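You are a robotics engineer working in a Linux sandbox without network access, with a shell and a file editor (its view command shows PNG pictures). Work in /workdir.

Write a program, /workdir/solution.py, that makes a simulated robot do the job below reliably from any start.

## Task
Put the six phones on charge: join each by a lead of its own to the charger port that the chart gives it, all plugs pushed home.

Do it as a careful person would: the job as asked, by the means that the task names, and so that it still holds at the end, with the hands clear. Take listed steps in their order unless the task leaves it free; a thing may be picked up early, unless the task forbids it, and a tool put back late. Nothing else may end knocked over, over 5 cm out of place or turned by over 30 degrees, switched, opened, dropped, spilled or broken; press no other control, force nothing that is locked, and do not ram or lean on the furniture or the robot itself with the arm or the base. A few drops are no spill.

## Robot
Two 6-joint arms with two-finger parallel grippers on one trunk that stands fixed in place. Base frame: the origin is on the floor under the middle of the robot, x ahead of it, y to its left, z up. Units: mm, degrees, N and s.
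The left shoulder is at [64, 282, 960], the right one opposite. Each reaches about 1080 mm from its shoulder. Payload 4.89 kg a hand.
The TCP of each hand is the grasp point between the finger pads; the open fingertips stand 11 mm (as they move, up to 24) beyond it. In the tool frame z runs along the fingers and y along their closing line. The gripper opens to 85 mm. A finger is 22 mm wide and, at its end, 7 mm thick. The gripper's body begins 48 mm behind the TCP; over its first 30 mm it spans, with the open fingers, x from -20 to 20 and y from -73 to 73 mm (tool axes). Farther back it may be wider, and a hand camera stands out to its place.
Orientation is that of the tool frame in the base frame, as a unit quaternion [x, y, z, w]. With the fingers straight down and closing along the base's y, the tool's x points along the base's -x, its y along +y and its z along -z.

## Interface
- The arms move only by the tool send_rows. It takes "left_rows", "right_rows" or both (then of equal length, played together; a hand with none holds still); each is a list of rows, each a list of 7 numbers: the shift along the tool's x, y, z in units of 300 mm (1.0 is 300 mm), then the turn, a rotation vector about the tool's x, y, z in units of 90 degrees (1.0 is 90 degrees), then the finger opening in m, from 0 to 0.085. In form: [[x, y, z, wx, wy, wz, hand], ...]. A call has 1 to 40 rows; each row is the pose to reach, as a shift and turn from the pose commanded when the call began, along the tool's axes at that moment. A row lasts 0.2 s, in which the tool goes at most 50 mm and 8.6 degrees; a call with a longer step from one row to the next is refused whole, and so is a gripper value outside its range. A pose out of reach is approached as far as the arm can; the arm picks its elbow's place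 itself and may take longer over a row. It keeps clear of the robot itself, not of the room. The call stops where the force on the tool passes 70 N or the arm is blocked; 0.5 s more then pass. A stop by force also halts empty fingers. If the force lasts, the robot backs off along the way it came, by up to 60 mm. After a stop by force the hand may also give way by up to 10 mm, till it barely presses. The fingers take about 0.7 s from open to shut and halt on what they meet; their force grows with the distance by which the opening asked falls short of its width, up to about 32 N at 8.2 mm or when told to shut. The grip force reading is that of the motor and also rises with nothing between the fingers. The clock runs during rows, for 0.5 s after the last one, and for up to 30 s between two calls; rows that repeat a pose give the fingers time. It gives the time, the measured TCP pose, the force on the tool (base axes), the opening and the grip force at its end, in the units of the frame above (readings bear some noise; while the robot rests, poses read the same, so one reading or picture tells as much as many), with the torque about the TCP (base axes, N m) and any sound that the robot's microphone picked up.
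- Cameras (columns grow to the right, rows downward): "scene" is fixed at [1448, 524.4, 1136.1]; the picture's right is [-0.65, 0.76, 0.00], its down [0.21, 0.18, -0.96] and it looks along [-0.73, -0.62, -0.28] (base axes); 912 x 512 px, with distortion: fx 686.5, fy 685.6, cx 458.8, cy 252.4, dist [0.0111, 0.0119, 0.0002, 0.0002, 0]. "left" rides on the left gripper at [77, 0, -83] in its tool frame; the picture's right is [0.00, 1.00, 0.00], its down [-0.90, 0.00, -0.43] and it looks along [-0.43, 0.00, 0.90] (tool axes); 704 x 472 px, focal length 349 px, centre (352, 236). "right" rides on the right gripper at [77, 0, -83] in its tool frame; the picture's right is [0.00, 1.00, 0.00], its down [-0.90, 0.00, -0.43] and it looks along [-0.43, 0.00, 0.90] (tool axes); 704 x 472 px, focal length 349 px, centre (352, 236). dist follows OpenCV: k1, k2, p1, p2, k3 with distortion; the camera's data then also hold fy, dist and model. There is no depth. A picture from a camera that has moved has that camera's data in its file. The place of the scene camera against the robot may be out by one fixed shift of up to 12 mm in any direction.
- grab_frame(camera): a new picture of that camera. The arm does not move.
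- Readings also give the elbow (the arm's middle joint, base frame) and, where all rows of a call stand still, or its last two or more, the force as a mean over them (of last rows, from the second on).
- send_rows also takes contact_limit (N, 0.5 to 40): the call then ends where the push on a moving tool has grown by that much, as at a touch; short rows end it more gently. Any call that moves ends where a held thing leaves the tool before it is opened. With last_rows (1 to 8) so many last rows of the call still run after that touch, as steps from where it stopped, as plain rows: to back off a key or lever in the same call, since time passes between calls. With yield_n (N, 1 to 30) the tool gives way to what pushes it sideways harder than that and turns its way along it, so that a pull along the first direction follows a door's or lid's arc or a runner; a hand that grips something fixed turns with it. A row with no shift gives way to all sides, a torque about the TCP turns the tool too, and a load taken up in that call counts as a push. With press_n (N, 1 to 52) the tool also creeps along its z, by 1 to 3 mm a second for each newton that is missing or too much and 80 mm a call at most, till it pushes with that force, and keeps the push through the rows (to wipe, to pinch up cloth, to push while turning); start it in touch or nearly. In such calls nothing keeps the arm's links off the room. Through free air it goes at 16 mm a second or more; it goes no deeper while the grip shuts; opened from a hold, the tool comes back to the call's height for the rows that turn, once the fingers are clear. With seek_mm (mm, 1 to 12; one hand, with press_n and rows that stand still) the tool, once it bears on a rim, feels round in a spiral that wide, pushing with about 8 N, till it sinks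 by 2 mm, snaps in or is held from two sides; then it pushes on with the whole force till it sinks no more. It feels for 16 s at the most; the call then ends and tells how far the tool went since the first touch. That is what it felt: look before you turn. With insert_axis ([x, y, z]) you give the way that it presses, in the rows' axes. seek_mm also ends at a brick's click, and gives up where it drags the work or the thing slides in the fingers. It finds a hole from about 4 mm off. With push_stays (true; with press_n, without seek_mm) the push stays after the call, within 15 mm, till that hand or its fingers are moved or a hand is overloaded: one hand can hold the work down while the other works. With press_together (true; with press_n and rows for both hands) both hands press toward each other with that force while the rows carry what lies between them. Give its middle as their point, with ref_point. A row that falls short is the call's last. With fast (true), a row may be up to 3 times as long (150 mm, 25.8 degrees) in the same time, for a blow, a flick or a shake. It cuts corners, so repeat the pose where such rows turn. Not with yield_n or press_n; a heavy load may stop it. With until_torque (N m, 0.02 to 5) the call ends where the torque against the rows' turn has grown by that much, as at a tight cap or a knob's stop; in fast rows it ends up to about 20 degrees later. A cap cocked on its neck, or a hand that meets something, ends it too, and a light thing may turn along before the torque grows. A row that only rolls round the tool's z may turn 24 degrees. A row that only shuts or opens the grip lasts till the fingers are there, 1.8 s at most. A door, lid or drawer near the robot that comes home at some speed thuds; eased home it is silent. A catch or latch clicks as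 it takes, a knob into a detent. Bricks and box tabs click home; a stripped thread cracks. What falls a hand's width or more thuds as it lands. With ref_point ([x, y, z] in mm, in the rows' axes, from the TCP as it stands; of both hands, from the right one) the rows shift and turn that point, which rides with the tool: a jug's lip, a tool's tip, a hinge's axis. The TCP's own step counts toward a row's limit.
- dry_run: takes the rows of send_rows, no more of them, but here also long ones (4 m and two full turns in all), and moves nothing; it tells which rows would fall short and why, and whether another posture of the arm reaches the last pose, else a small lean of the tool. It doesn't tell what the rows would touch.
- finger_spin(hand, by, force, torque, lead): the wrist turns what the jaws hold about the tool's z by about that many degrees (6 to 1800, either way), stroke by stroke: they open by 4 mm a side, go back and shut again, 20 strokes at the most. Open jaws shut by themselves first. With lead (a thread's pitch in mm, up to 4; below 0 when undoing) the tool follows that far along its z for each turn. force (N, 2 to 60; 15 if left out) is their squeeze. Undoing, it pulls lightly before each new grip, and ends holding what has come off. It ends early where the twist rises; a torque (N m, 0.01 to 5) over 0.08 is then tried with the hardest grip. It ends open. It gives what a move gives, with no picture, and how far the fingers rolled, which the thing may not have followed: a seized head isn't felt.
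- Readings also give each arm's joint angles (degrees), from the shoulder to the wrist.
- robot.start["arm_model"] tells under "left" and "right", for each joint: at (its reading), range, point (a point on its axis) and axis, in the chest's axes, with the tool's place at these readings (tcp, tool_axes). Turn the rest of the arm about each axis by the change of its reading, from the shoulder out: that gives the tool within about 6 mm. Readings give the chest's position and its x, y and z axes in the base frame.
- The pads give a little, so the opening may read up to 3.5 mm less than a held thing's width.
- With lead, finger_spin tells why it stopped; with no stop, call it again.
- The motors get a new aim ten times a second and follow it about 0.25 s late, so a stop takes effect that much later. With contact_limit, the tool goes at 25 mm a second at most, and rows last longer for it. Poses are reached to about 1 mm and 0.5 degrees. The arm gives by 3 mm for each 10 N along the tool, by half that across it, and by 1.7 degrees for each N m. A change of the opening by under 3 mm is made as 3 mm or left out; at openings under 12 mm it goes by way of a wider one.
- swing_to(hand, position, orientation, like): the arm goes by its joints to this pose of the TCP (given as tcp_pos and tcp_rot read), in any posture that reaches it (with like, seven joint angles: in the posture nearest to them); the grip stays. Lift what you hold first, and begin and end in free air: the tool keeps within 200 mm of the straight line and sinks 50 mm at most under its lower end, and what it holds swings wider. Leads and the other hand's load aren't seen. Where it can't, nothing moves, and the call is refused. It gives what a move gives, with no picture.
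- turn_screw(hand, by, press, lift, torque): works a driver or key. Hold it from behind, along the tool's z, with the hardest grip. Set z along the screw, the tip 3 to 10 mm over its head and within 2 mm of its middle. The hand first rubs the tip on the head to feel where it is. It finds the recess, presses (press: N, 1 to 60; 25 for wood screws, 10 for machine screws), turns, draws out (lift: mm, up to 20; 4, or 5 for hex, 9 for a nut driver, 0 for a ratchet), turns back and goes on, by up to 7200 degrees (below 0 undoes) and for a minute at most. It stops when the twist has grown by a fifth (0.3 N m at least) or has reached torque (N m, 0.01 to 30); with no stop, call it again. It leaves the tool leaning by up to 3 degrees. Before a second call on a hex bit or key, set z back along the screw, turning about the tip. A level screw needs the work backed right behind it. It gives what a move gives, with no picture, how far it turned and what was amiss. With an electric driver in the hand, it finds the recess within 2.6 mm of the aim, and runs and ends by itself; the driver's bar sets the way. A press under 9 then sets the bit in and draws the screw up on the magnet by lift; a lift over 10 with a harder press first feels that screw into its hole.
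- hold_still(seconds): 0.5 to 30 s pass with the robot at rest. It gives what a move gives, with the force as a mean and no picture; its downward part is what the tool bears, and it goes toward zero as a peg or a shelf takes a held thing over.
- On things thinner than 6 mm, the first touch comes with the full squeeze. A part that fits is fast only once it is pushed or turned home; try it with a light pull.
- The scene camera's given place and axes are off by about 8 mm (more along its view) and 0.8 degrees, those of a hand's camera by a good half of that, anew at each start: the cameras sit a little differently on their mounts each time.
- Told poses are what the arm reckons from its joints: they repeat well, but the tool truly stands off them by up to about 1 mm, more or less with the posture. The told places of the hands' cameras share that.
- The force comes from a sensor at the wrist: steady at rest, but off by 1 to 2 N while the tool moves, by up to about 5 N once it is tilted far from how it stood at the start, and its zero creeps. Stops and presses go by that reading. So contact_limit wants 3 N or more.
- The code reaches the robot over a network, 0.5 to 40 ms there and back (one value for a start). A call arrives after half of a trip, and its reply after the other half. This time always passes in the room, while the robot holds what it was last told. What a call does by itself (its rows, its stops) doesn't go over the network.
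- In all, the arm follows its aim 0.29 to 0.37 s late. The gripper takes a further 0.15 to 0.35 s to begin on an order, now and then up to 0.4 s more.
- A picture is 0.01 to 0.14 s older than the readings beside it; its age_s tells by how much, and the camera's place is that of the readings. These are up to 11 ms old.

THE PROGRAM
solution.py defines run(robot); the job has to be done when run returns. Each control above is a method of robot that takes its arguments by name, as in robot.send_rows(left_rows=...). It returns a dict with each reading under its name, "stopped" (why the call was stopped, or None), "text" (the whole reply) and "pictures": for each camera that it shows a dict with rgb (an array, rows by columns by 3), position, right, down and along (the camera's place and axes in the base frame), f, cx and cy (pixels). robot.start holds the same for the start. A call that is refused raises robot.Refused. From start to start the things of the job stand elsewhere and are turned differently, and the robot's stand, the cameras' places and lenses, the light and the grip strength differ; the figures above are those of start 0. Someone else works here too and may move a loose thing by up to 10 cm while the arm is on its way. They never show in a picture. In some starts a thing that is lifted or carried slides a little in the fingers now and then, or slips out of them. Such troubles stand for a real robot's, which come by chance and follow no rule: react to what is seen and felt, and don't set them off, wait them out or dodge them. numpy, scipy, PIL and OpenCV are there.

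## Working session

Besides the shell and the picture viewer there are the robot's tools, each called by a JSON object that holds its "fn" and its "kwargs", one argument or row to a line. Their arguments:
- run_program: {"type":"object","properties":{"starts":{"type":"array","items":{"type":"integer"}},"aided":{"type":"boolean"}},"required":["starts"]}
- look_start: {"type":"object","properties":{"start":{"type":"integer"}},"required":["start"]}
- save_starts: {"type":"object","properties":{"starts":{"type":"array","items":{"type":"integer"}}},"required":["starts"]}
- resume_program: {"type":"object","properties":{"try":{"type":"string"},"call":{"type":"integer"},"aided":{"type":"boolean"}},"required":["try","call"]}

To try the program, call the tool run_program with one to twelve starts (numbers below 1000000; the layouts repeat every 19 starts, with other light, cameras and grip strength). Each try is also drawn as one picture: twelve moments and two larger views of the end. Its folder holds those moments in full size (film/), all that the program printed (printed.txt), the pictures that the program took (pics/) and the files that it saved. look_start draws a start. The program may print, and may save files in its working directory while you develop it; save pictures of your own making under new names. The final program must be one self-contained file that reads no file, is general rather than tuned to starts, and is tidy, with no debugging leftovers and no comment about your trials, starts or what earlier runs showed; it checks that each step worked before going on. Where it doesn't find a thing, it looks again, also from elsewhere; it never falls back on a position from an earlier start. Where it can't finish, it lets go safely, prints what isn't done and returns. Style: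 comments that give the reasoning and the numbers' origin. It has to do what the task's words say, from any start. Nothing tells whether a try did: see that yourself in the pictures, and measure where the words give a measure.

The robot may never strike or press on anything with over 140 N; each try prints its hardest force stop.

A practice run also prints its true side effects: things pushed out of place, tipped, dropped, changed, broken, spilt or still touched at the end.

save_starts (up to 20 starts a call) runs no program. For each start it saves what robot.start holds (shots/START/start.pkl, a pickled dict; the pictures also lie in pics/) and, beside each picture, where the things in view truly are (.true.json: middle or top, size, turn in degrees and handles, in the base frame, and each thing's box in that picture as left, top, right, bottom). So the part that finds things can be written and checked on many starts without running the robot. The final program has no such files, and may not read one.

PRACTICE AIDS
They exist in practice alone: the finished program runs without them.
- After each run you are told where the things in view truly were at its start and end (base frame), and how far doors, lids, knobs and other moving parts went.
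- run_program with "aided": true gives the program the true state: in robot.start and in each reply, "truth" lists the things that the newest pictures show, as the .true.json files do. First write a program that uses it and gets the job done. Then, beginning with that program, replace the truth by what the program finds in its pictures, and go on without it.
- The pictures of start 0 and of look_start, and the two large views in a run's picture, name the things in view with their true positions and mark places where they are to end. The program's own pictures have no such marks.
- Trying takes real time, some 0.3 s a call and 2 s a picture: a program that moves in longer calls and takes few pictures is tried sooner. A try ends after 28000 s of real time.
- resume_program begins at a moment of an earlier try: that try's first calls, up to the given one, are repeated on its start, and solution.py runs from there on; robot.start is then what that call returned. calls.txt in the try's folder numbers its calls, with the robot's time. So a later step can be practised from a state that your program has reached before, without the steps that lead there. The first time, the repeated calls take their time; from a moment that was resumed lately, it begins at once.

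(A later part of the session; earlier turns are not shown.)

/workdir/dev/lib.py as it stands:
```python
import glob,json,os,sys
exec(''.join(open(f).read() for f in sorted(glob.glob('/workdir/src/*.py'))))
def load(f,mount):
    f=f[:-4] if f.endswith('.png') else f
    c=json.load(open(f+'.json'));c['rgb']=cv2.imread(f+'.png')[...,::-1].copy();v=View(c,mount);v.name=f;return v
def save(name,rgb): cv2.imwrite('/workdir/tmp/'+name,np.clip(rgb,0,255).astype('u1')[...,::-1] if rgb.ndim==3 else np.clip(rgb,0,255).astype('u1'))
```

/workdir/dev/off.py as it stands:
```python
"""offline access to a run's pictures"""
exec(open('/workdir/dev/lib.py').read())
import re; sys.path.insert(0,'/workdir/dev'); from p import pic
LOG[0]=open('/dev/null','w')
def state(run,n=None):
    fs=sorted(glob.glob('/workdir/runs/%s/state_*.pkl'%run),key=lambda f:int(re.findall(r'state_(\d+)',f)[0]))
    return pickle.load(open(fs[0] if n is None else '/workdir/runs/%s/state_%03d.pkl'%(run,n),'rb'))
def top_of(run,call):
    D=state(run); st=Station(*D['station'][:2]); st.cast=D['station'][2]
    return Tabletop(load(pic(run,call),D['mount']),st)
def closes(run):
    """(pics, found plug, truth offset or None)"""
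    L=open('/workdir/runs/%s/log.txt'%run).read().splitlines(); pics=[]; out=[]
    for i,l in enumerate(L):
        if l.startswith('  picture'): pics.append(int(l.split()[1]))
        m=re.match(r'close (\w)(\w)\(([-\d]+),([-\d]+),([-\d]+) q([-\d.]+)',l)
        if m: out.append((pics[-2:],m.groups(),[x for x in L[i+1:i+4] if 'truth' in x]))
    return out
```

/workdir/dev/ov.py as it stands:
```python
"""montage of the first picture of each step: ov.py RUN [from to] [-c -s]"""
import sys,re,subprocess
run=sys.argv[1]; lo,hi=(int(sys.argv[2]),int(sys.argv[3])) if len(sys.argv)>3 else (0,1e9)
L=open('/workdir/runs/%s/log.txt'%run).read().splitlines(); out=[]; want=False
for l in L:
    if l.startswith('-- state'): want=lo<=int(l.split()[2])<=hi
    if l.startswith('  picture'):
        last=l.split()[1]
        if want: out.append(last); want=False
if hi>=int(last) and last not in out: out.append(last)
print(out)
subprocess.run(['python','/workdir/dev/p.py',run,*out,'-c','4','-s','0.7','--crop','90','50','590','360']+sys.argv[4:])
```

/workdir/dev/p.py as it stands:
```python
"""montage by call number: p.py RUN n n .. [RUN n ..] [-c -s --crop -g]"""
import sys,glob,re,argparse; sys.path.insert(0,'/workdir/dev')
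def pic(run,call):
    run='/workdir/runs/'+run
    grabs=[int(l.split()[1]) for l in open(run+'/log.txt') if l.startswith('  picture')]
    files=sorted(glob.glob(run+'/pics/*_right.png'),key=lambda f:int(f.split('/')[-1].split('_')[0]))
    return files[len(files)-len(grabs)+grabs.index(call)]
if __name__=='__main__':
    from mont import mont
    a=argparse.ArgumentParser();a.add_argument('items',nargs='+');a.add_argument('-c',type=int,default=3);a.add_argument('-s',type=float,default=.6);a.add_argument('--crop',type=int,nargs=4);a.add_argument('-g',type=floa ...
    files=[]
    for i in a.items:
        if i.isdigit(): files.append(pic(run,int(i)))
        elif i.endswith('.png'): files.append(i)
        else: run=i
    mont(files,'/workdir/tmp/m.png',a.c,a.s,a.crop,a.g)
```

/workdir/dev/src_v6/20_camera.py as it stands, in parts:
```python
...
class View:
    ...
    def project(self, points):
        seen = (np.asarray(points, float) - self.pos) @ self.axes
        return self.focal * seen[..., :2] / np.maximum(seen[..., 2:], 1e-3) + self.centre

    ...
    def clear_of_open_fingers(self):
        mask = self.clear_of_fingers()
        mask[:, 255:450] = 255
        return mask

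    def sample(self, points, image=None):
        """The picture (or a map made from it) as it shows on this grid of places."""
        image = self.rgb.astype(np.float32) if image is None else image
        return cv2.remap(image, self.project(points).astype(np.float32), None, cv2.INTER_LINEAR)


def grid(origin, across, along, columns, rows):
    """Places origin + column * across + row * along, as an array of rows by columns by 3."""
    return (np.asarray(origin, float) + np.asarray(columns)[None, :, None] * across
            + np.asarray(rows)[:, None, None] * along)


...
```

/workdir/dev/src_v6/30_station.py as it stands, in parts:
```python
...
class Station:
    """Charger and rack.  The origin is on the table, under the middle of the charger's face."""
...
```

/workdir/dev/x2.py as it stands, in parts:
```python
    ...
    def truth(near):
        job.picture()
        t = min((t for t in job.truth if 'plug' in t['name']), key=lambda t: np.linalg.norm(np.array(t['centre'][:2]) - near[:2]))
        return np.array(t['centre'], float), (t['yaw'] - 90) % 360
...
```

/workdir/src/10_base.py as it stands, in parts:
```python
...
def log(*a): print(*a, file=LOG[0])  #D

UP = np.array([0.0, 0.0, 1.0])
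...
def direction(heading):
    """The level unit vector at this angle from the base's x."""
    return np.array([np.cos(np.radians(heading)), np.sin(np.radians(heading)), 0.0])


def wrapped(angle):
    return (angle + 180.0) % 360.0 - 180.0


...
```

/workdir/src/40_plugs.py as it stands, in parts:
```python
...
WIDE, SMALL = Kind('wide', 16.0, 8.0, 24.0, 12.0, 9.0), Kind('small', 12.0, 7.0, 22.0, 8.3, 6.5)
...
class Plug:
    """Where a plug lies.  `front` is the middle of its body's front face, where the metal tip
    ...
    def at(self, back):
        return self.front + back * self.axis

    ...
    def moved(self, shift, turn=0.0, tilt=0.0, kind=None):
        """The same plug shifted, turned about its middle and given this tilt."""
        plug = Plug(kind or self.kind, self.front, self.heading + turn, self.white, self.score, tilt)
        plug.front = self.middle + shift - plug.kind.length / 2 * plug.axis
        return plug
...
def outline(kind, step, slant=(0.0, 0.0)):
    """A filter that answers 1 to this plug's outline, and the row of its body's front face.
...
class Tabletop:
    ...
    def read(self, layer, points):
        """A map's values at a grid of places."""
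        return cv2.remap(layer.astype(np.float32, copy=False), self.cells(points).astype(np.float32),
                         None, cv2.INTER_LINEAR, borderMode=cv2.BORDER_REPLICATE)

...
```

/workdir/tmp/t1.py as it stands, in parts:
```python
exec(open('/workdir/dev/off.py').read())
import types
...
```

```bash
cd /workdir; python dev/s.py 034_start46 | cut -c1-330; grep -n "70 N\|passe" runs/034_start46/log.txt | head -3
```

```text
S21[23] ww(838,9,65 q0.79)>port2[25][27] q0.80 take0,0,0 ins[36] [ 0.3 -1.1 0.9] 90.0 90 t9.1 OK [ 0.2 -0. -0.1]
S40[42] sw(790,19,90 q0.71)>phone3[44][46] q0.72 other 0.70 take0,0,0 e6/-12 STOP:and): the held thing left the tool; the comma TROUBLE the small plug is caught under something, or has slipped put down sw(804,13,90 q0.72)
S58[60] sw(806,12,92 q0.75)>phone3[62][64] q0.73 other 0.67 take0,0,0 e6/-4 ins[74] [ 0.5 -3.5 7. ] 91.0 78 t-2.2 t-2.3 t-2.3 t-2.3 t-2.3 t-2.4 t-2.3 t-2.3 t-2.2 t-2.1[103] failed [ 0.3 -2.6 7.3] 90.0 77[107] before level [ 0.6 -2.9 7.2] 90.0 78 level -40 0 0 0.2 ins side20[112] [ 0.2 -2.6 7. ] 90.0 78 t-2.5 t-2.3 t-2.1 t-2.2 t-
S133[135][137][139] sb(895,14,134 q0.61)>phone6[141][143] q0.65 shift sb(894,15,134>(899,-1,105 sl0,0,12
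S148[150][152][154] sb(892,7,127 q0.63)>phone6[156][158] q0.65 shift sb(891,8,127>(899,-11,105 sl0,0,6
S163[165][167][169] sb(891,1,123 q0.59)>phone6[171][173] q0.60 z743.6 t5.5 lying sb(890,1,123 q0.62) shift sb(890,2,123>(899,-21,105 sl0,0,6
S178[180][182][184] sb(891,-7,119 q0.57)>phone6[186][188] q0.55 z743.5 t4.9 lying sb(891,-6,120 q0.58) shift sb(890,-6,119>(899,-31,105 sl0,0,6
S193[195][197][199] sb(893,-17,114 q0.57)>phone6[201][203] q0.55 z743.5 t4.8 lying sb(893,-17,115 q0.58) shift sb(893,-16,114>(874,-17,105 sl0,0,6
S208[210][212][214] ?sb(874,-17,105 q0.55)>phone6[216][218] q0.52 z744.2 t8.4 lying sb(879,-18,109 q0.55) other 0.44 shift sb(879,-18,109>(859,-7,105 sl0,0,0
S223[225][227][229] wb(874,-4,131 q0.63)>port3[231][233] q0.56 lying wb(874,-4,132 q0.58) shift wb(873,-3,132>(889,-2,105 sl0,0,6
S238[240][242][244] wb(886,-4,129 q0.62)>port3[246][248] q0.59 lying wb(886,-4,129 q0.62) shift wb(885,-3,128>(899,4,105 sl0,0,12
S253[255] sb(874,-15,109 q0.67)>phone6[257][259] q0.71 z744.2 t8.5 shift sb(874,-15,109>(859,-7,105 sl0,0,0 STOP:hand): the force on the tool passed its limit
S264[266][268][270] wb(877,-5,135 q0.64)>port3[272][274] q0.63 shift wb(877,-4,135>(894,-6,105 sl0,0,6
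S279[281][283][285] wb(885,-5,133 q0.65)>port3[287][289] q0.63 shift wb(885,-4,133>(899,4,105 sl0,0,12
S294[296] sb(872,-13,110 q0.65)>phone6[298][300] q0.69 z744.0 t7.5 shift sb(872,-13,111>(854,-12,105 sl0,0,0
S305[307][309][311] wb(871,-13,133 q0.64)>port3[313][315] q0.62 lying wb(871,-13,134 q0.61) shift wb(869,-12,133>(884,-7,105 sl0,0,6
S320[322][324][326] wb(879,-10,133 q0.67)>port3[328][330] q0.65 shift wb(878,-9,133>(894,-6,105 sl0,0,6
S335[337] wb(888,-9,134 q0.72)>port3[339][341] q0.73 shift wb(886,-7,134>(899,-16,105 sl0,0,6
S346[348] wb(890,-10,134 q0.73)>port3[350][352] q0.73 shift wb(888,-9,133>(904,-6,105 sl0,0,12
S357[359] sb(870,-14,111 q0.66)>phone6[361][363] q0.71 z743.7 t5.8 shift sb(870,-15,110>(854,-2,105 sl0,0,0
S368[370][372][374] wb(881,-8,139 q0.67)>port3[376][378] q0.66 shift wb(879,-7,139>(894,-6,105 sl0,0,6
S383[385][387][389] wb(887,-8,136 q0.71)>port3[391][393] q0.71 shift wb(886,-6,137>(899,4,105 sl0,0,12
S398[400] sb(866,-14,115 q0.64)>phone6[402][404] q0.70 shift sb(866,-14,114>(849,-17,105 sl0,0,0
S409[411][413][415] wb(869,-23,135 q0.64)>port3[417][419] q0.61 lying wb(869,-23,135 q0.61) shift wb(868,-22,134>(879,-12,105 sl0,0,0
S424[426][428][430] wb(873,-17,134 q0.69)>port3[432][434] q0.67 shift wb(873,-16,134>(884,-7,105 sl0,0,6
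S439[441] wb(878,-12,139 q0.74)>port3[443][445] q0.75 shift wb(877,-11,138>(889,-2,105 sl0,0,6
S450[452][454][456] wb(882,-9,143 q0.74)>port3[458][460] q0.75 take0,0,0 TROUBLE something lies beside the wide plug
S465[467][469][471] wb(882,-9,144 q0.74)>port3[473][475] q0.75 take0,0,0 TROUBLE something lies beside the wide plug
S480[482][484][486] wb(881,-9,144 q0.73)>port3[488][490] q0.75 shift wb(880,-8,144>(894,-1,105 sl0,0,6
S495[497][499][501] wb(885,-6,145 q0.73)>port3[503][505] q0.75 take-5,0,2 e-18/0 ins[514] [ 0.2 -0.3 0.8] 90.0 87 t4.4 t-0.4 t2.5 r4.2 r9.0 OK(-3, 0) [ 0.3 1.6 -1.1]
S526[528] sb(869,-24,149 q0.70)>phone6 HEARD: pop'] tug [ 753.8 232.3 1097.3] [ 754.4 232.6 1097.7] ins[540] [-0. -0.7 0.5] 90.0 91 t9.0 OK [ 0.2 -0. -0.2]
S544[546][548][550] ?sb(869,36,149 q0.70)>phone6[552][554] q0.11 z743.4 t-4.3 lying sb(882,32,157 q0.06) other 0.18 TROUBLE the small plug is not where it was seen
S554[556][558][560] ?sb(869,36,149 q0.70)>phone6[562][564] q0.59 lying sb(798,192,310 q0.63) shift sb(798,192,310>(774,108,0 sl0,-180,12 e12/0
S570[572] sb(787,169,329 q0.65)>phone6[574][576] q0.65 other 0.60 take10,10,0 e0/-8 STOP:and): the held thing left the tool; the comma TROUBLE the small plug is caught under something, or has slipped put down sb(769,108,19 q0.65)
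S589[592] sb(767,107,18 q0.63)>phone6[594][596] q0.64 take0,5,0 e-12/4 ins[609] [-0.1 1.7 0.6] 90.0 87 t8.2 OK [ 0.5 -1. -0.1]
S613[615] shift ww(1016,-46,84>(949,-41,84 shift sw(977,-41,84>(924,-41,84[617][619] q0.76 sl0,0,24
S624[625]
447:    r 17 aim [858.4  -5.7 774.5] at [858.4  -6.2 770.7] F [-1.   1.1  1.5] gap 0.0 t 511.4 stopped in row 17 (right hand): the force on the tool passed its limit 
```

```bash
cd /workdir && sed -n '/-- state 40/,/-- state 58/p' runs/034_start46/log.txt | tail -19 | cut -c1-200; python dev/s.py 034_start46 58 58 | cut -c250-900; grep -n "left the tool" runs/034_start46/calls.txt | cut -c1-400; python dev/p.py 034_start46 23 42 46 60 64 74 135 143 180 225 255 300 385 452 460 528 546 556 572 576 -c 5 -s 0.62 --crop 130 40 580 340
```

```text
take sb(787,169,329 q0.65) 10 10 0
  way 0 -8 0.73 of 0.88
    r 14 aim [771.5 160.4 865.2] at [771.4 160.1 865.1] F [ 0.3  0.9 -0.1] gap 85.1 t 1197.9  
    r 18 aim [775.8 174.7 808.8] at [775.9 174.4 808.8] F [0.3 0.2 0.1] gap 0.0 t 1202.2  
    r 10 aim [781.4 172.5 774.3] at [781.7 173.2 774.5] F [-0.7  0.7  0.2] gap 0.0 t 1204.9  
    r 1 aim [781.5 172.7 774.4] at [781.7 173.2 774.5] F [-0.7  0.8  0.3] gap 24.9 t 1206.4  
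    r 5 aim [781.4 172.5 765.8] at [781.2 172.1 765.4] F [-0.3  0.7  0. ] gap 24.9 t 1208.1  
    r 5 aim [788.3 168.4 765.7] at [788.1 168.1 765.6] F [0.1 0.2 0.7] gap 24.9 t 1209.8  
    r 1 aim [788.3 168.3 765.7] at [788.1 168.5 766.7] F [0.9 0.6 2.4] gap 12.0 t 1211.5 stopped in row 1 (right hand): the held thing left the tool; the comma 
hold [-16.5  -0.   21.6] 12.0
    r 5 aim [773.4 168.5 855.9] at [788.6 168.4 769.9] F [-0.2  0.5  0.3] gap 12.0 t 1212.7 stopped in row 3 (right hand): the force on the tool changed by as muc 
TROUBLE the small plug is caught under something, or has slipped
put down sb(769,108,19 q0.65)
    r 5 aim [774.5 168.4 855.9] at [774.9 168.  856.3] F [-0.3  1.1 -1.1] gap 12.0 t 1214.4  
    r 10 aim [770.4 108.8 786.7] at [770.6 109.5 786.7] F [0.2 0.5 0. ] gap 12.0 t 1217.1  
    r 8 aim [770.4 108.8 765.7] at [771.  109.1 766. ] F [0.1 0.5 1.2] gap 12.0 t 1219.4  
    r 1 aim [770.6 108.9 765.8] at [771.  108.9 765.6] F [ 0.6 -0.4  1.9] gap 20.7 t 1220.7  
    r 5 aim [755.9 108.9 855.9] at [755.5 108.9 855.1] F [ 0.2  0.7 -0.1] gap 21.3 t 1222.4  
-- state 589

el -40 0 0 0.2 ins side20[112] [ 0.2 -2.6 7. ] 90.0 78 t-2.5 t-2.3 t-2.1 t-2.2 t-2.2 t0.1 r0.2 r4.3 OK(0, -1) [ 1. 4.5 -3.7]
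```

View /workdir/tmp/m.png

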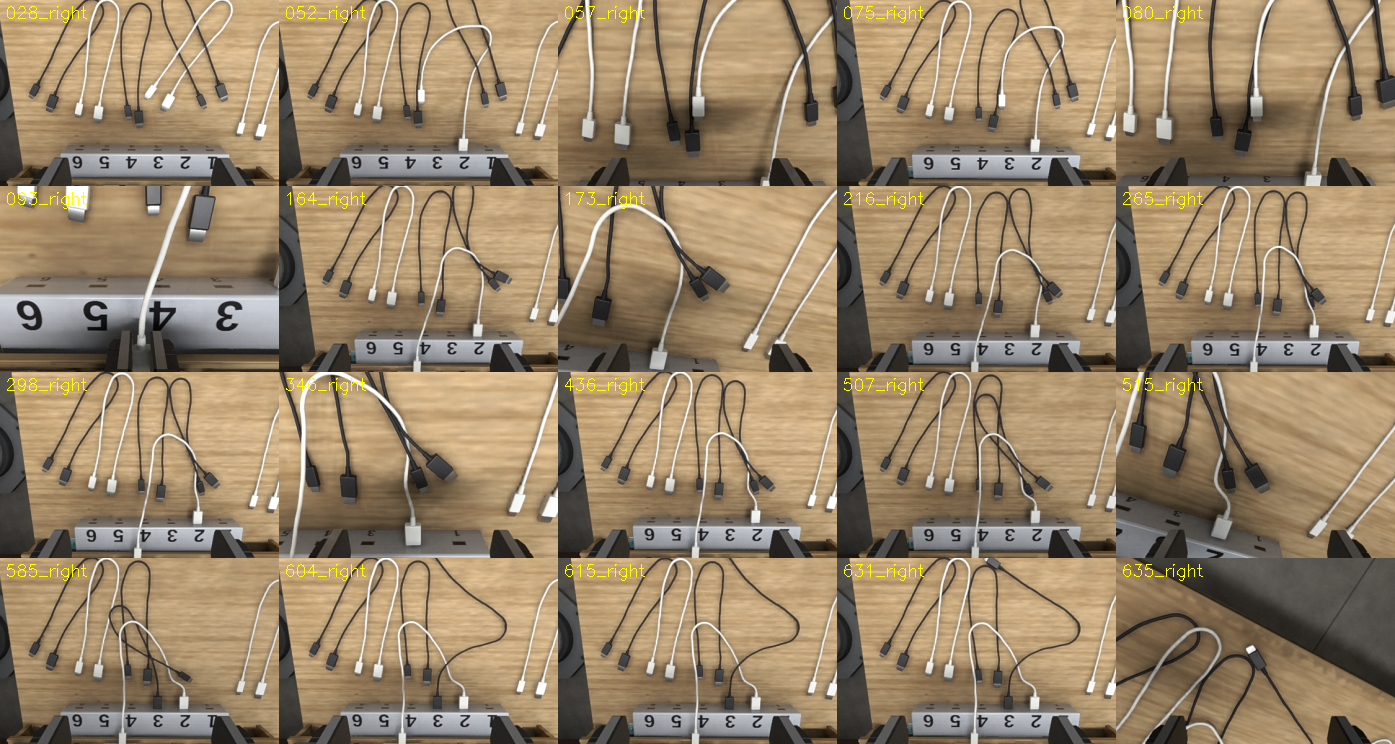

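```bash
cd /workdir && for s in 26 66; do python dev/s.py 034_start$s | grep -v 'take0,0,0 ins\[[0-9]*\] \[[^]]*\] [0-9.]* [0-9]* t[0-9.]* OK' | cut -c1-300; done; python dev/s.py 034_start87 | cut -c1-160 | grep 'e-\?[0-9]\|shift'
```

```text
S21[23] ww(868,-11,88 q0.75)>port2[25][27] q0.78 take0,0,0 e0/-4 ins[37] [-0.2 0.1 0.5] 90.0 90 t9.4 OK [-0.2 -0.4 -0.3]
S41[43] sw(829,-10,88 q0.75)>phone3[45][47] q0.78 other 0.68 take0,0,0 e6/0 ins[56] [-0.3 0.4 0.2] 90.0 90 t7.2 OK [ 0.7 -0. -0.4]
S60[62] sb(903,2,95 q0.74)>phone6[64][66] q0.76 take-5,10,2 ins[75] [-0.2 0.8 -0.2] 91.0 89 t7.7 OK [-0.6 -1. -0. ]
S79[81] wb(944,-1,151 q0.76)>port3[83][85] q0.77 shift wb(944,-1,151>(930,-22,105 sl0,0,18 e-6/0
S90[92] wb(939,-22,143 q0.75)>port3[94][96] q0.76 shift wb(938,-22,142>(930,-37,105 sl0,-15,12
S101[103] wb(936,-37,134 q0.73)>port3[105][107] q0.74 take0,-15,4[115] before level [-0.3 0.2 0.7] 92.0 77 level 10 -15 0 2.9 ins side-13[120] [ 0.1 -0.7 0.1] 90.0 90 t8.8 OK [-0.3 0.3 0.1]
S124[126] shift ww(996,60,66>(965,29,66[128][130] q0.76 sl0,30,42
S135[137] shift ww(968,33,60>(955,24,60[139][141] q0.77 sl0,30,30
S146[148] shift ww(959,25,55>(945,19,60[150][152] q0.77 sl0,45,24
S157[159] shift ww(951,24,51>(950,9,60[161][163] q0.77 sl0,30,24
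S168[170] ww(953,12,53 q0.77)>port1[172][174] q0.77 take0,20,0 e0/-28[183] before level [-0.2 -0.2 -0.8] 89.0 100 level 120 20 10 1.5 ins[188] [-0.6 0. 0.5] 90.0 91 t9.3 OK [-0.2 -0.5 -0.2]
S192[194] sw(936,82,328 q0.77)>phone5[196][198] q0.81 shift sw(935,82,329>(920,63,19 sl0,135,24
S203[205] sw(921,67,355 q0.71)>phone5[207][209] q0.80 take10,20,0[219] before level [-0.4 0.4 -1.8] 91.0 100 level 115 20 10 1.2 ins[224] [0.1 0.8 0.2] 90.0 90 t7.3 OK [-0.5 -0.9 -0.1]
S228[230] HEARD: pop'] ins[238] [ 0.6 1. -2.3] 81.0 103 t3.0 t1.9 t2.8 t2.4 t2.7 t1.5 t2.9 r3.1 r3.3 r4.4 r5.7 r10.0 r9.3 r8.5 r9.6[266] failed [ 1.9 10.2 -4.3] 49.0 110 ins side20 TROUBLE the fingers are 6.5 mm apart with the small plug put down sb(820,-17,90 q1.00)
S275[277] sb(812,-7,47 q0.70)>phone6[279][281] q0.72 z745.3 t11.1 take0,0,0 e0/-12 TROUBLE something lies beside the small plug
S286[288] sb(811,-8,44 q0.71)>phone6[290][292] q0.73 z745.3 t11.2 take0,0,0 e-12/-12 TROUBLE something lies beside the small plug
S297[299] sb(810,-9,43 q0.73)>phone6[301][303] q0.75 z745.4 t11.4 shift sb(810,-9,46>(805,8,60 sl0,15,6 e-12/0
S308[310] sb(803,2,38 q0.72)>phone6[312][314] q0.72 z744.0 t4.4 take0,0,0 e-6/0[322] before level [-0.3 -0.1 0.4] 90.0 92 level 40 0 0 0.8 ins[327] [-0.1 -0.3 0.3] 90.0 90 t6.5 OK [-0.5 -0. 0.1]
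S331[333] HEARD: pop'] ins[341] [-0.3 -0.4 -0.3] 90.0 90 t6.7 OK [-0.8 -0.1 -0. ]
S364[366] wb(796,-24,96 q0.72)>port4[368][370] q0.71 take0,0,0 e0/12 ins side-43[381] [-0.5 0.1 -0.4] 90.0 90 t9.8 OK [-0.4 -0.8 -0.3]
S385[387] ww(689,25,97 q0.78)>port6[389][391] q0.78 take0,0,0 e0/-4 ins[401] [0.1 0.6 0.2] 90.0 90 t9.3 OK [-0.4 -0.3 -0.4]
S405[407] sw(650,11,53 q0.77)>phone2[409][411] q0.80 take0,0,0 e6/0 ins[420] [-0.6 0.2 0.6] 90.0 90 t6.9 OK [-0.6 0.3 -0.4]
S424[426] HEARD: pop'] ins side31[436] [ 0. -0.2 -0.2] 90.0 91 t9.1 OK [-0.4 -0. 0.1]
S440[442] wb(618,-9,93 q0.72)>port5[444][446] q0.72 take0,0,0 e6/0 ins[455] t10.1 OK [-0.3 -1.1 -0.1]
S459[461] sb(582,-17,62 q0.70)>phone1[463][465] q0.74 take0,0,0 ins[474] t7.5 OK [-0.6 -0.6 -0.2][480]

S40[42] sw(806,-29,85 q0.81)>phone3[44][46] q0.80 take0,0,0 e6/0 ins[55] [0.4 0.3 1.5] 90.0 91 t7.8 OK [ 1. -0.7 -0.6]
S59[61] sb(835,22,100 q0.62)>phone6[63][65] q0.64 other 0.55 take0,0,0 e0/-24 ins[75] [ 0. -0.3 1.7] 90.0 90 t7.1 OK [ 0.2 -0.5 -0.1]
S79[81][83][85] wb(885,23,134 q0.67)>port3[87][89] q0.74 take0,0,4[97] before level [-0.1 -0.9 1.8] 91.0 90 level 10 0 0 0.7 ins side-13[102] [ 0.6 -1.3 1.5] 90.0 90 t8.7 OK [0.1 0.3 0.1]
S106[108][110][112] shift ww(1052,-49,93>(964,-41,93 shift sw(1013,-49,91>(929,-41,91[114][116] q0.77 sl0,0,30
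S122[124][126][128] shift ww(1052,-50,93>(964,-41,93[130][132] q0.75 other 0.65 sl0,0,48 TROUBLE the way to the wide plug is barred
S136[138][140][142] shift ww(1053,-49,93>(959,-41,93[144][146] q0.76 sl0,0,48 STOP:hand): the arm was blocked (forearm on someth STOP:and): the arm was blocked (forearm on somethi TROUBLE the way to the wide plug is barred
S151[153][155][157] shift ww(1052,-49,92>(929,14,92[159][161] q0.75 other 0.65 sl0,0,48 e-6/0 STOP:hand): the arm was blocked (forearm on someth STOP:and): the arm was blocked (forearm on somethi TROUBLE the way to the wide plug is barred
S166[168][170][172] sw(935,-41,71 q0.74)>phone5[174][176] q0.80 take-5,10,2[184] before level [ 0.4 -0.3 0.9] 90.0 96 level 115 10 5 1.3 ins[189] [ 0.6 -0.9 0.9] 90.0 90 t6.6 OK [ 0.3 -0.5 -0.1]
S193[195][197][199] ww(1047,-53,130 q0.74)>port1[201][203] q0.77 shift ww(1046,-54,129>(899,-41,105 sl0,-30,42
S209[211][213][215] ww(967,-49,128 q0.75)>port1[217][219] q0.77 shift ww(965,-49,127>(909,-41,105 sl0,-30,18 e-6/0
S224[226][228][230] ww(931,-56,111 q0.70)>port1[232][234] q0.72 take-15,10,4 e-24/0 TROUBLE the way to the wide plug is barred
S239[241][243][245] ww(939,-56,110 q0.68)>port1[247][249] q0.70 take-20,10,4 e-6/4[259] before level [ 0.3 -0.5 1.6] 91.0 90 level 85 10 10 0.9 ins[264] [ 0.7 -0.2 0.7] 90.0 91 t9.7 OK [ 0.1 -0.8 -0.1]
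S268[270] HEARD: pop'] ins[278] [-0.1 -0.3 1.5] 90.0 90 t7.4 OK [ 0.1 -1. -0. ]
S282[284] wb(770,-18,86 q0.74)>port4[286][288] q0.74 take0,0,0 ins side-43[297] [ 0.1 -0.1 1.6] 90.0 90 t9.8 OK [ 0.1 -0.7 -0.5]
S339[341] sw(657,20,49 q0.81)>phone2[343][345] q0.80 take0,0,0 e6/0 ins[354] [0.4 0.3 0.9] 90.0 90 t7.3 OK [ 0.4 -0.1 -0.1]
S358[360] HEARD: pop'] ins side31[370] [ 0.2 -0. 1.7] 90.0 90 t9.7 OK [ 0.4 -0.5 -0.4]
S374[376] wb(616,4,99 q0.65)>port5[378][380] q0.66 take0,0,0 e6/-16 ins[390] t8.9 OK [ 0.3 0.1 -0.2]
S394[396] sb(580,-10,56 q0.67)>phone1[398][400] q0.73 take0,0,0 ins[409] t7.3 OK [ 0.2 -0.4 -0.2][415]
S23[25] ww(850,-37,75 q0.77)>port2[27][29] q0.81 take0,0,0 ins[38] [ 0.8 -0.1 1.8] 90.0 90 t8.9 OK [-0.3 0. -0.5]
S42[44] sw(811,-26,82 q0.78)>phone3[46][48] q0.81 take0,0,0 e6/0 ins[57] [0.4 0.8 1.2] 90.0 90 t6.3 OK [-0.1 0.8 0.1]
S61[63] sb(889,2,138 q0.72)>phone6[65][67] q0.74 take0,0,4[75] before level [0.5 0.4 1.2] 90.0 88 level 40 0 0 1.2 ins[80] [0.7 0.9 1.4] 90.0 89 t6.7 OK [-0.6 -
S84[86] wb(934,4,146 q0.73)>port3[88][90] q0.76 shift wb(933,5,146>(920,-12,105 sl0,0,18 e-12/0
S95[97] wb(928,-17,142 q0.72)>port3[99][101] q0.74 shift wb(928,-16,142>(920,-32,105 sl0,0,12
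S106[108] wb(925,-32,134 q0.71)>port3[110][112] q0.74 take0,-5,6[120] before level [0.3 0. 1.8] 90.0 85 level 10 -5 0 0.7 ins side-12[125] [0.3 0.1 1. ] 90.0 90
S129[131] shift ww(1018,-2,85>(970,-37,85 shift sw(979,2,85>(940,-17,85[133][135] q0.77 sl0,0,30
S140[142] shift ww(1017,-2,85>(970,-32,85[144][146] q0.76 sl0,30,36
S151[153] sw(942,-19,82 q0.76)>phone5[155][157] q0.77 take0,20,2[165] before level [-0.1 -0.2 -1.3] 89.0 105 level 120 20 5 1.6 ins[170] [0. 0.2 1.3] 90.0 90 t5
S174[176] ww(979,-50,121 q0.78)>port1[178][180] q0.78 shift ww(977,-47,120>(925,-42,105 sl0,-15,24
S185[187] ww(939,-58,99 q0.68)>port1[189][191] q0.73 take-10,10,4 ins[200] [ 0.3 -0.4 0.9] 90.0 90 t2.4 t-0.3 t2.1 r2.2 r4.8 r9.1 OK(-3, 0) [-1.9 0.1 0.1]
S227[229] wb(766,8,101 q0.67)>port4[231][233] q0.66 other 0.58 take0,0,0 e6/0 ins side-43[242] [0.2 0.7 1.3] 90.0 90 t0.6 t0.6 t4.8 r9.7 OK(1, 0) [-0. -0.8 -0.3
S253[255] sb(725,3,117 q0.71)>phone4[257][259] q0.73 take0,0,0 ins[268] [ 0.4 -0.2 0.8] 90.0 89 t5.5 OK [-0.8 0.9 0. ]
S272[274] ww(700,-26,49 q0.72)>port6[276][278] q0.81 take0,0,0 ins[287] [1. 0.5 1.4] 90.0 90 t9.8 OK [-0.3 -0.8 0.1]
S291[293] sw(661,-11,54 q0.77)>phone2[295][297] q0.80 take0,0,0 e6/0 ins[306] [1. 1. 1.4] 90.0 90 t7.1 OK [-0.6 -0.5 0.1]
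S310[312] HEARD: pop'] ins side31[322] [0.8 1.2 1.3] 90.0 90 t10.0 OK [-0.4 -1. -0. ]
S326[328][330][332] wb(623,-29,103 q0.66)>port5[334][336] q0.70 take0,0,0 ins[345] t9.4 OK [-0.2 -0.3 -0.3]
S349[351] sb(588,-41,80 q0.65)>phone1[353][355] q0.74 take0,0,0 ins[364] t6.5 OK [-0.5 0.3 -0.1][370]
```

```bash
cd /workdir && sed -n '/-- state 122/,/-- state 166/p' runs/034_start66/log.txt | grep -v "single\|overlay" | cut -c1-250 | grep -A8 '^slide' ; python - <<'EOF'
import pickle
f=open('/workdir/runs/034_start66/truth.pkl','rb'); last=None
while True:
    try: n,T=pickle.load(f)
    except EOFError: break
    for t in T:
        if t['name'].startswith('small') and abs(t['centre'][0]-912)<6 and t['centre'][2]>800:
            cur=(tuple(t['centre']),t['yaw'],t['tilt'])
            if cur!=last: print(n,cur); last=cur
EOF
ls runs/034_start66/film
```

```text
slide ww(1049,-50,89 q0.75) [-79.6   7.9] 3 hand 0 0 48
  way 0 0 0.00 of 0.00
    r 9 aim [1012.3  -48.9  792.8] at [1013.1  -48.4  792.8] F [1.2 1.  0.2] gap 0.0 t 239.1  
    r 10 aim [1038.3  -49.4  769.4] at [1038.9  -46.5  789.5] F [ 0.5  0.9 -0.1] gap 0.0 t 241.7  
TROUBLE the way to the wide plug is barred
    r 1 aim [1038.9  -46.5  789.5] at [1039.4  -45.1  790. ] F [0.7 0.9 0.6] gap 10.0 t 242.9  
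    r 6 aim [963.2 -45.2 855.3] at [963.8 -48.5 836. ] F [0.9 1.  0.5] gap 10.0 t 244.9  
-- state 136
    r 10 aim [ 759.1   17.7 1028.5] at [ 758.2   19.2 1029.3] F [-0.8 -0.2 -0.1] gap 84.8 t 247.5  
--
slide ww(1050,-50,90 q0.76) [-79.6   7.7] 3 hand 0 0 48
  way 0 0 0.08 of 0.01
    r 9 aim [1012.6  -49.8  792.8] at [1012.7  -49.3  793. ] F [0.6 1.5 0.5] gap 0.0 t 264.8  
    r 11 aim [1038.6  -49.9  769.4] at [1041.7  -46.8  793.2] F [0.6 1.3 0.7] gap 0.0 t 267.2 stopped in row 10 (right hand): the arm was blocked (forearm on someth 
    r 11 aim [1038.6  -49.9  769.4] at [1043.8  -46.1  806.7] F [1.  0.9 0.5] gap 0.0 t 269.8 stopped in row 7 (right hand): the arm was blocked (forearm on somethi 
TROUBLE the way to the wide plug is barred
    r 1 aim [1043.8  -46.1  806.7] at [1043.8  -46.1  806.5] F [0.6 1.6 0.8] gap 10.0 t 271.0  
    r 5 aim [983.3 -46.2 855.3] at [982.7 -46.8 855.9] F [0.8 0.9 0.3] gap 10.0 t 272.8  
-- state 151
--
slide ww(1049,-49,90 q0.75) [-70.8  37.3] 1 hand 0 0 48
  way -6 0 0.11 of 0.32
    r 9 aim [1005.6  -49.7  792.8] at [1005.3  -50.1  793.7] F [0.8 0.5 0.4] gap 0.0 t 292.8  
    r 12 aim [1037.6  -49.5  769.4] at [1033.2  -46.7  790.8] F [0.2 1.1 0.7] gap 0.0 t 295.1 stopped in row 10 (right hand): the arm was blocked (forearm on someth 
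    r 11 aim [1037.6  -49.5  769.4] at [1037.4  -46.   796.8] F [0.2 0.7 0.6] gap 0.0 t 296.9 stopped in row 7 (right hand): the arm was blocked (forearm on somethi 
TROUBLE the way to the wide plug is barred
    r 1 aim [1037.4  -46.   796.8] at [1036.5  -46.3  796. ] F [0.9 0.8 0.4] gap 10.0 t 298.2  
    r 5 aim [964.9 -46.4 855.3] at [965.4 -47.8 851.6] F [1.7 0.6 0.6] gap 10.0 t 299.8  
-- state 166
184 ((910.0, -99.0, 804.0), -180.0, 96)
189 ((911.0, -108.0, 808.0), 180.0, 90)
195 ((911.0, -118.0, 809.0), -180.0, 90)
211 ((911.0, -118.0, 809.0), -180.0, 89)
226 ((911.0, -118.0, 809.0), -180.0, 90)
241 ((913.0, -117.0, 809.0), 174.0, 89)
259 ((913.0, -117.0, 809.0), 172.0, 90)
270 ((913.0, -117.0, 809.0), 172.0, 88)
00_0s.png
01_38s.png
02_65s.png
03_104s.png
04_131s.png
05_188s.png
06_239s.png
07_332s.png
08_418s.png
09_575s.png
10_675s.png
11_766s.png
```

View /workdir/runs/034_start66/film/06_239s.png

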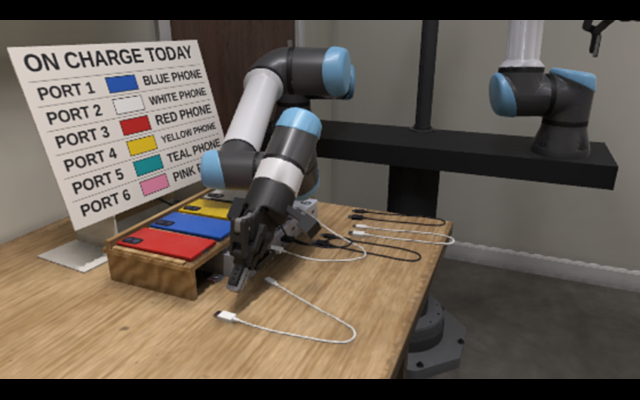

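```bash
cd /workdir && sed -n '/-- state 224/,/-- state 239/p' runs/034_start66/log.txt | grep -v "single\|overlay" | cut -c1-250 | tail -11; grep -B1 -A3 "blocked" runs/034_start66/calls.txt | cut -c1-300 | head -8; python dev/p.py 034_start66 226 232 234 241 259 415 -c 3 -s 0.9 --crop 200 100 660 440
```

```text
close ww(930,-56,110 q0.72)
   truth wide white plug [ 1.1 -0.9  1.5] 110.0 tilt 0
take ww(930,-56,110 q0.72) -15 10 4
  way -24 0 0.57 of 0.09
    r 6 aim [904.  -69.7 810.1] at [904.  -69.3 811.2] F [-1.2 -0.2  1.4] gap 0.0 t 439.9  
    r 15 aim [928.5 -55.3 775.7] at [904.7 -68.5 808.6] F [-0.7  0.8  1.3] gap 0.0 t 441.0 stopped in row 3 (right hand): the force on the tool changed by as muc 
    r 22 aim [928.5 -55.3 775.7] at [904.9 -68.3 808. ] F [-0.7  0.5  2.3] gap 0.0 t 442.2 stopped in row 3 (right hand): the force on the tool changed by as muc 
TROUBLE the way to the wide plug is barred
    r 1 aim [904.9 -68.3 808. ] at [904.3 -68.6 808.1] F [-2.3 -0.3  2.7] gap 9.6 t 443.2  
    r 4 aim [901.7 -68.6 855.3] at [902.1 -68.7 854.5] F [-1.   0.7 -0.9] gap 10.0 t 444.6  
-- state 239
```

View /workdir/tmp/m.png

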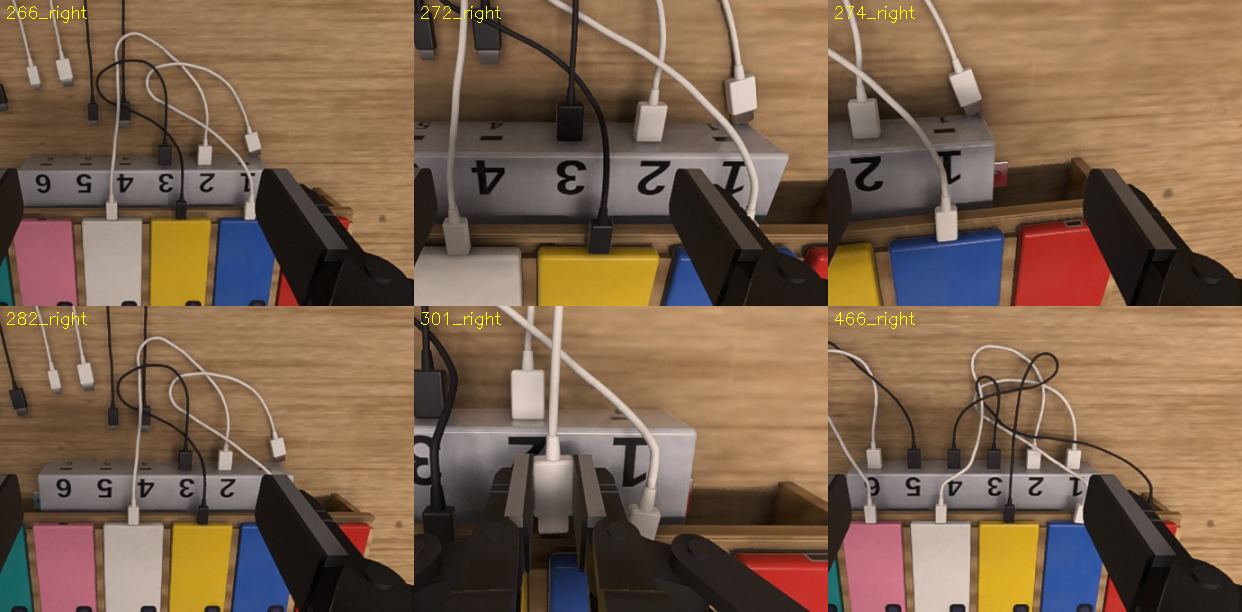

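```bash
cd /workdir
cat > tmp/t2.py <<'EOF'
exec(open('/workdir/dev/off.py').read())
def truths(run):
    f=open('/workdir/runs/%s/truth.pkl'%run,'rb')
    while True:
        try: yield pickle.load(f)
        except EOFError: return
def skew(view, plug, dbg=None):
    kind, step = plug.kind, 0.5
    sight = plug.middle - view.pos
    across = direction(plug.heading - 90)
    slant = round(abs(sight @ across / sight[2]), 1)
    bright = np.log(view.rgb.mean(2).astype(np.float32) + 6)
    own = np.median(view.sample(grid(plug.front + kind.height / 2 * UP, across, plug.axis, range(-3, 4), range(3, int(kind.length) - 2)), bright))
    like = np.clip((bright - own) / 0.3 + 1.2 if plug.white else (own - bright) / 0.5 + 1.3, 0, 1)
    weights, front_row = outline(kind, step, (slant, 0.0))
    weights = weights[front_row + 4:front_row + int((kind.length + 8) / step), :, 0].copy()
    weights = np.where(weights > 0, weights / weights[weights > 0].sum(), -weights / weights[weights < 0].sum())
    columns = (np.arange(weights.shape[1] + 16) - weights.shape[1] // 2 - 8) * step
    rows = (np.arange(weights.shape[0] + 12) - 2) * step
    turns = np.arange(-15, 16); scores = []
    for turn in turns:
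        trial = plug.moved(0, turn)
        scores.append(cv2.matchTemplate(view.sample(grid(trial.front, direction(trial.heading - 90), trial.axis, columns, rows), like), weights, cv2.TM_CCORR).max())
    scores = np.array(scores)
    if dbg is not None: 
        g=grid(plug.front, across, plug.axis, np.arange(-20,20,.5), np.arange(-8,42,.5)); dbg.append(np.hstack([view.sample(g), view.sample(g,like)[...,None].repeat(3,2)*255]))
    return np.average(turns, weights=np.maximum(scores - scores.max() + 0.01, 0)), scores.max()
res=[]; ims=[]
for run in sys.argv[1:]:
    D=state(run); st=Station(*D['station'][:2])
    for n,T in truths(run):
        view=load(pic(run,n),D['mount'])
        for t in T:
            if 'plug' not in t['name']: continue
            c=np.array(t['centre']); kind=WIDE if t['name'].startswith('wide') else SMALL
            for name,k,place,_ in D['holes']:
                if k==kind.name and np.linalg.norm(c-place-7.3*st.ahead)<3.5:
                    plug=Plug(kind,place.copy(),st.heading,'white' in t['name'],1.)
                    px=view.project(np.array([plug.at(0),plug.at(32)])).round().astype(int); s=view.pos-plug.middle
                    m=cv2.erode(view.clear_of_open_fingers(),np.ones((21,21)),borderValue=0)
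                    if np.linalg.norm(s)<240 and s[2]>0.7*np.linalg.norm(s) and all(0<=u<704 and 0<=v<472 and m[v,u] for u,v in px):
                        d=[]; a,q=skew(view,plug,d); true=wrapped(t['yaw']-180)
                        res.append((kind is WIDE,plug.white,true,t['tilt']-90,a,q,s@st.across/s[2],n)); 
                        if abs(a)>4 or abs(true)>4: ims.append(d[0]); print(run,n,name[:7],'bw'[plug.white],true,t['tilt'],'%.1f q%.2f slant %.2f'%(a,q,s@st.across/s[2]))
R=np.array(res,float); np.set_printoptions(precision=2)
for w in (0,1):
    for c in (0,1):
        r=R[(R[:,0]==w)&(R[:,1]==c)]; e=r[:,4]-r[:,2]; print('wide' if w else 'small','bw'[c],len(r),'err pct',np.percentile(e,[2,16,50,84,98]),'q',np.percentile(r[:,5],[2,50]),'true yaw',np.percentile(r[:,2],[0,2,98,100]),'tilt',np.percentile(r[:,3],[0,2,98,100]))
ims=ims[:48]; ims+=[ims[0]*0]*(-len(ims)%8); save('m.png',np.vstack([np.hstack(ims[i:i+8]) for i in range(0,len(ims),8)]))
EOF
python tmp/t2.py 034_start26 034_start66 034_start87 033_start3 | tail -50
```

```text
034_start26 322 port 3 b 0.0 93 -4.5 q0.24 slant 0.12
034_start26 327 port 3 b 0.0 93 -6.8 q0.14 slant 0.11
034_start26 360 port 3 b 0.0 92 -8.2 q0.25 slant 0.10
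034_start26 474 port 6 w 0.0 90 4.4 q0.70 slant -0.52
034_start66 249 phone 5 w -6.0 89 -5.2 q0.93 slant -0.02
034_start66 316 port 3 b 0.0 90 -9.9 q0.23 slant 0.09
034_start66 409 port 6 w 0.0 90 6.8 q0.71 slant -0.53
034_start87 268 port 3 b 0.0 90 5.9 q0.30 slant 0.07
small b 6 err pct [-2.99 -2.77 -1.95 -1.15 -0.04] q [0.45 0.49] true yaw [0. 0. 0. 0.] tilt [-2.  -1.9  0.   0. ]
small w 7 err pct [-0.3  -0.23  0.23  0.53  0.74] q [0.67 0.83] true yaw [-6.   -5.28  0.    0.  ] tilt [-1.   -0.88  1.76  2.  ]
wide b 48 err pct [-8.27 -0.56  0.2   1.    3.11] q [0.22 0.54] true yaw [0. 0. 0. 0.] tilt [0. 0. 4. 4.]
wide w 78 err pct [-1.95 -1.5  -0.39  0.9   3.13] q [0.69 0.81] true yaw [0. 0. 0. 0.] tilt [0. 0. 0. 0.]
```

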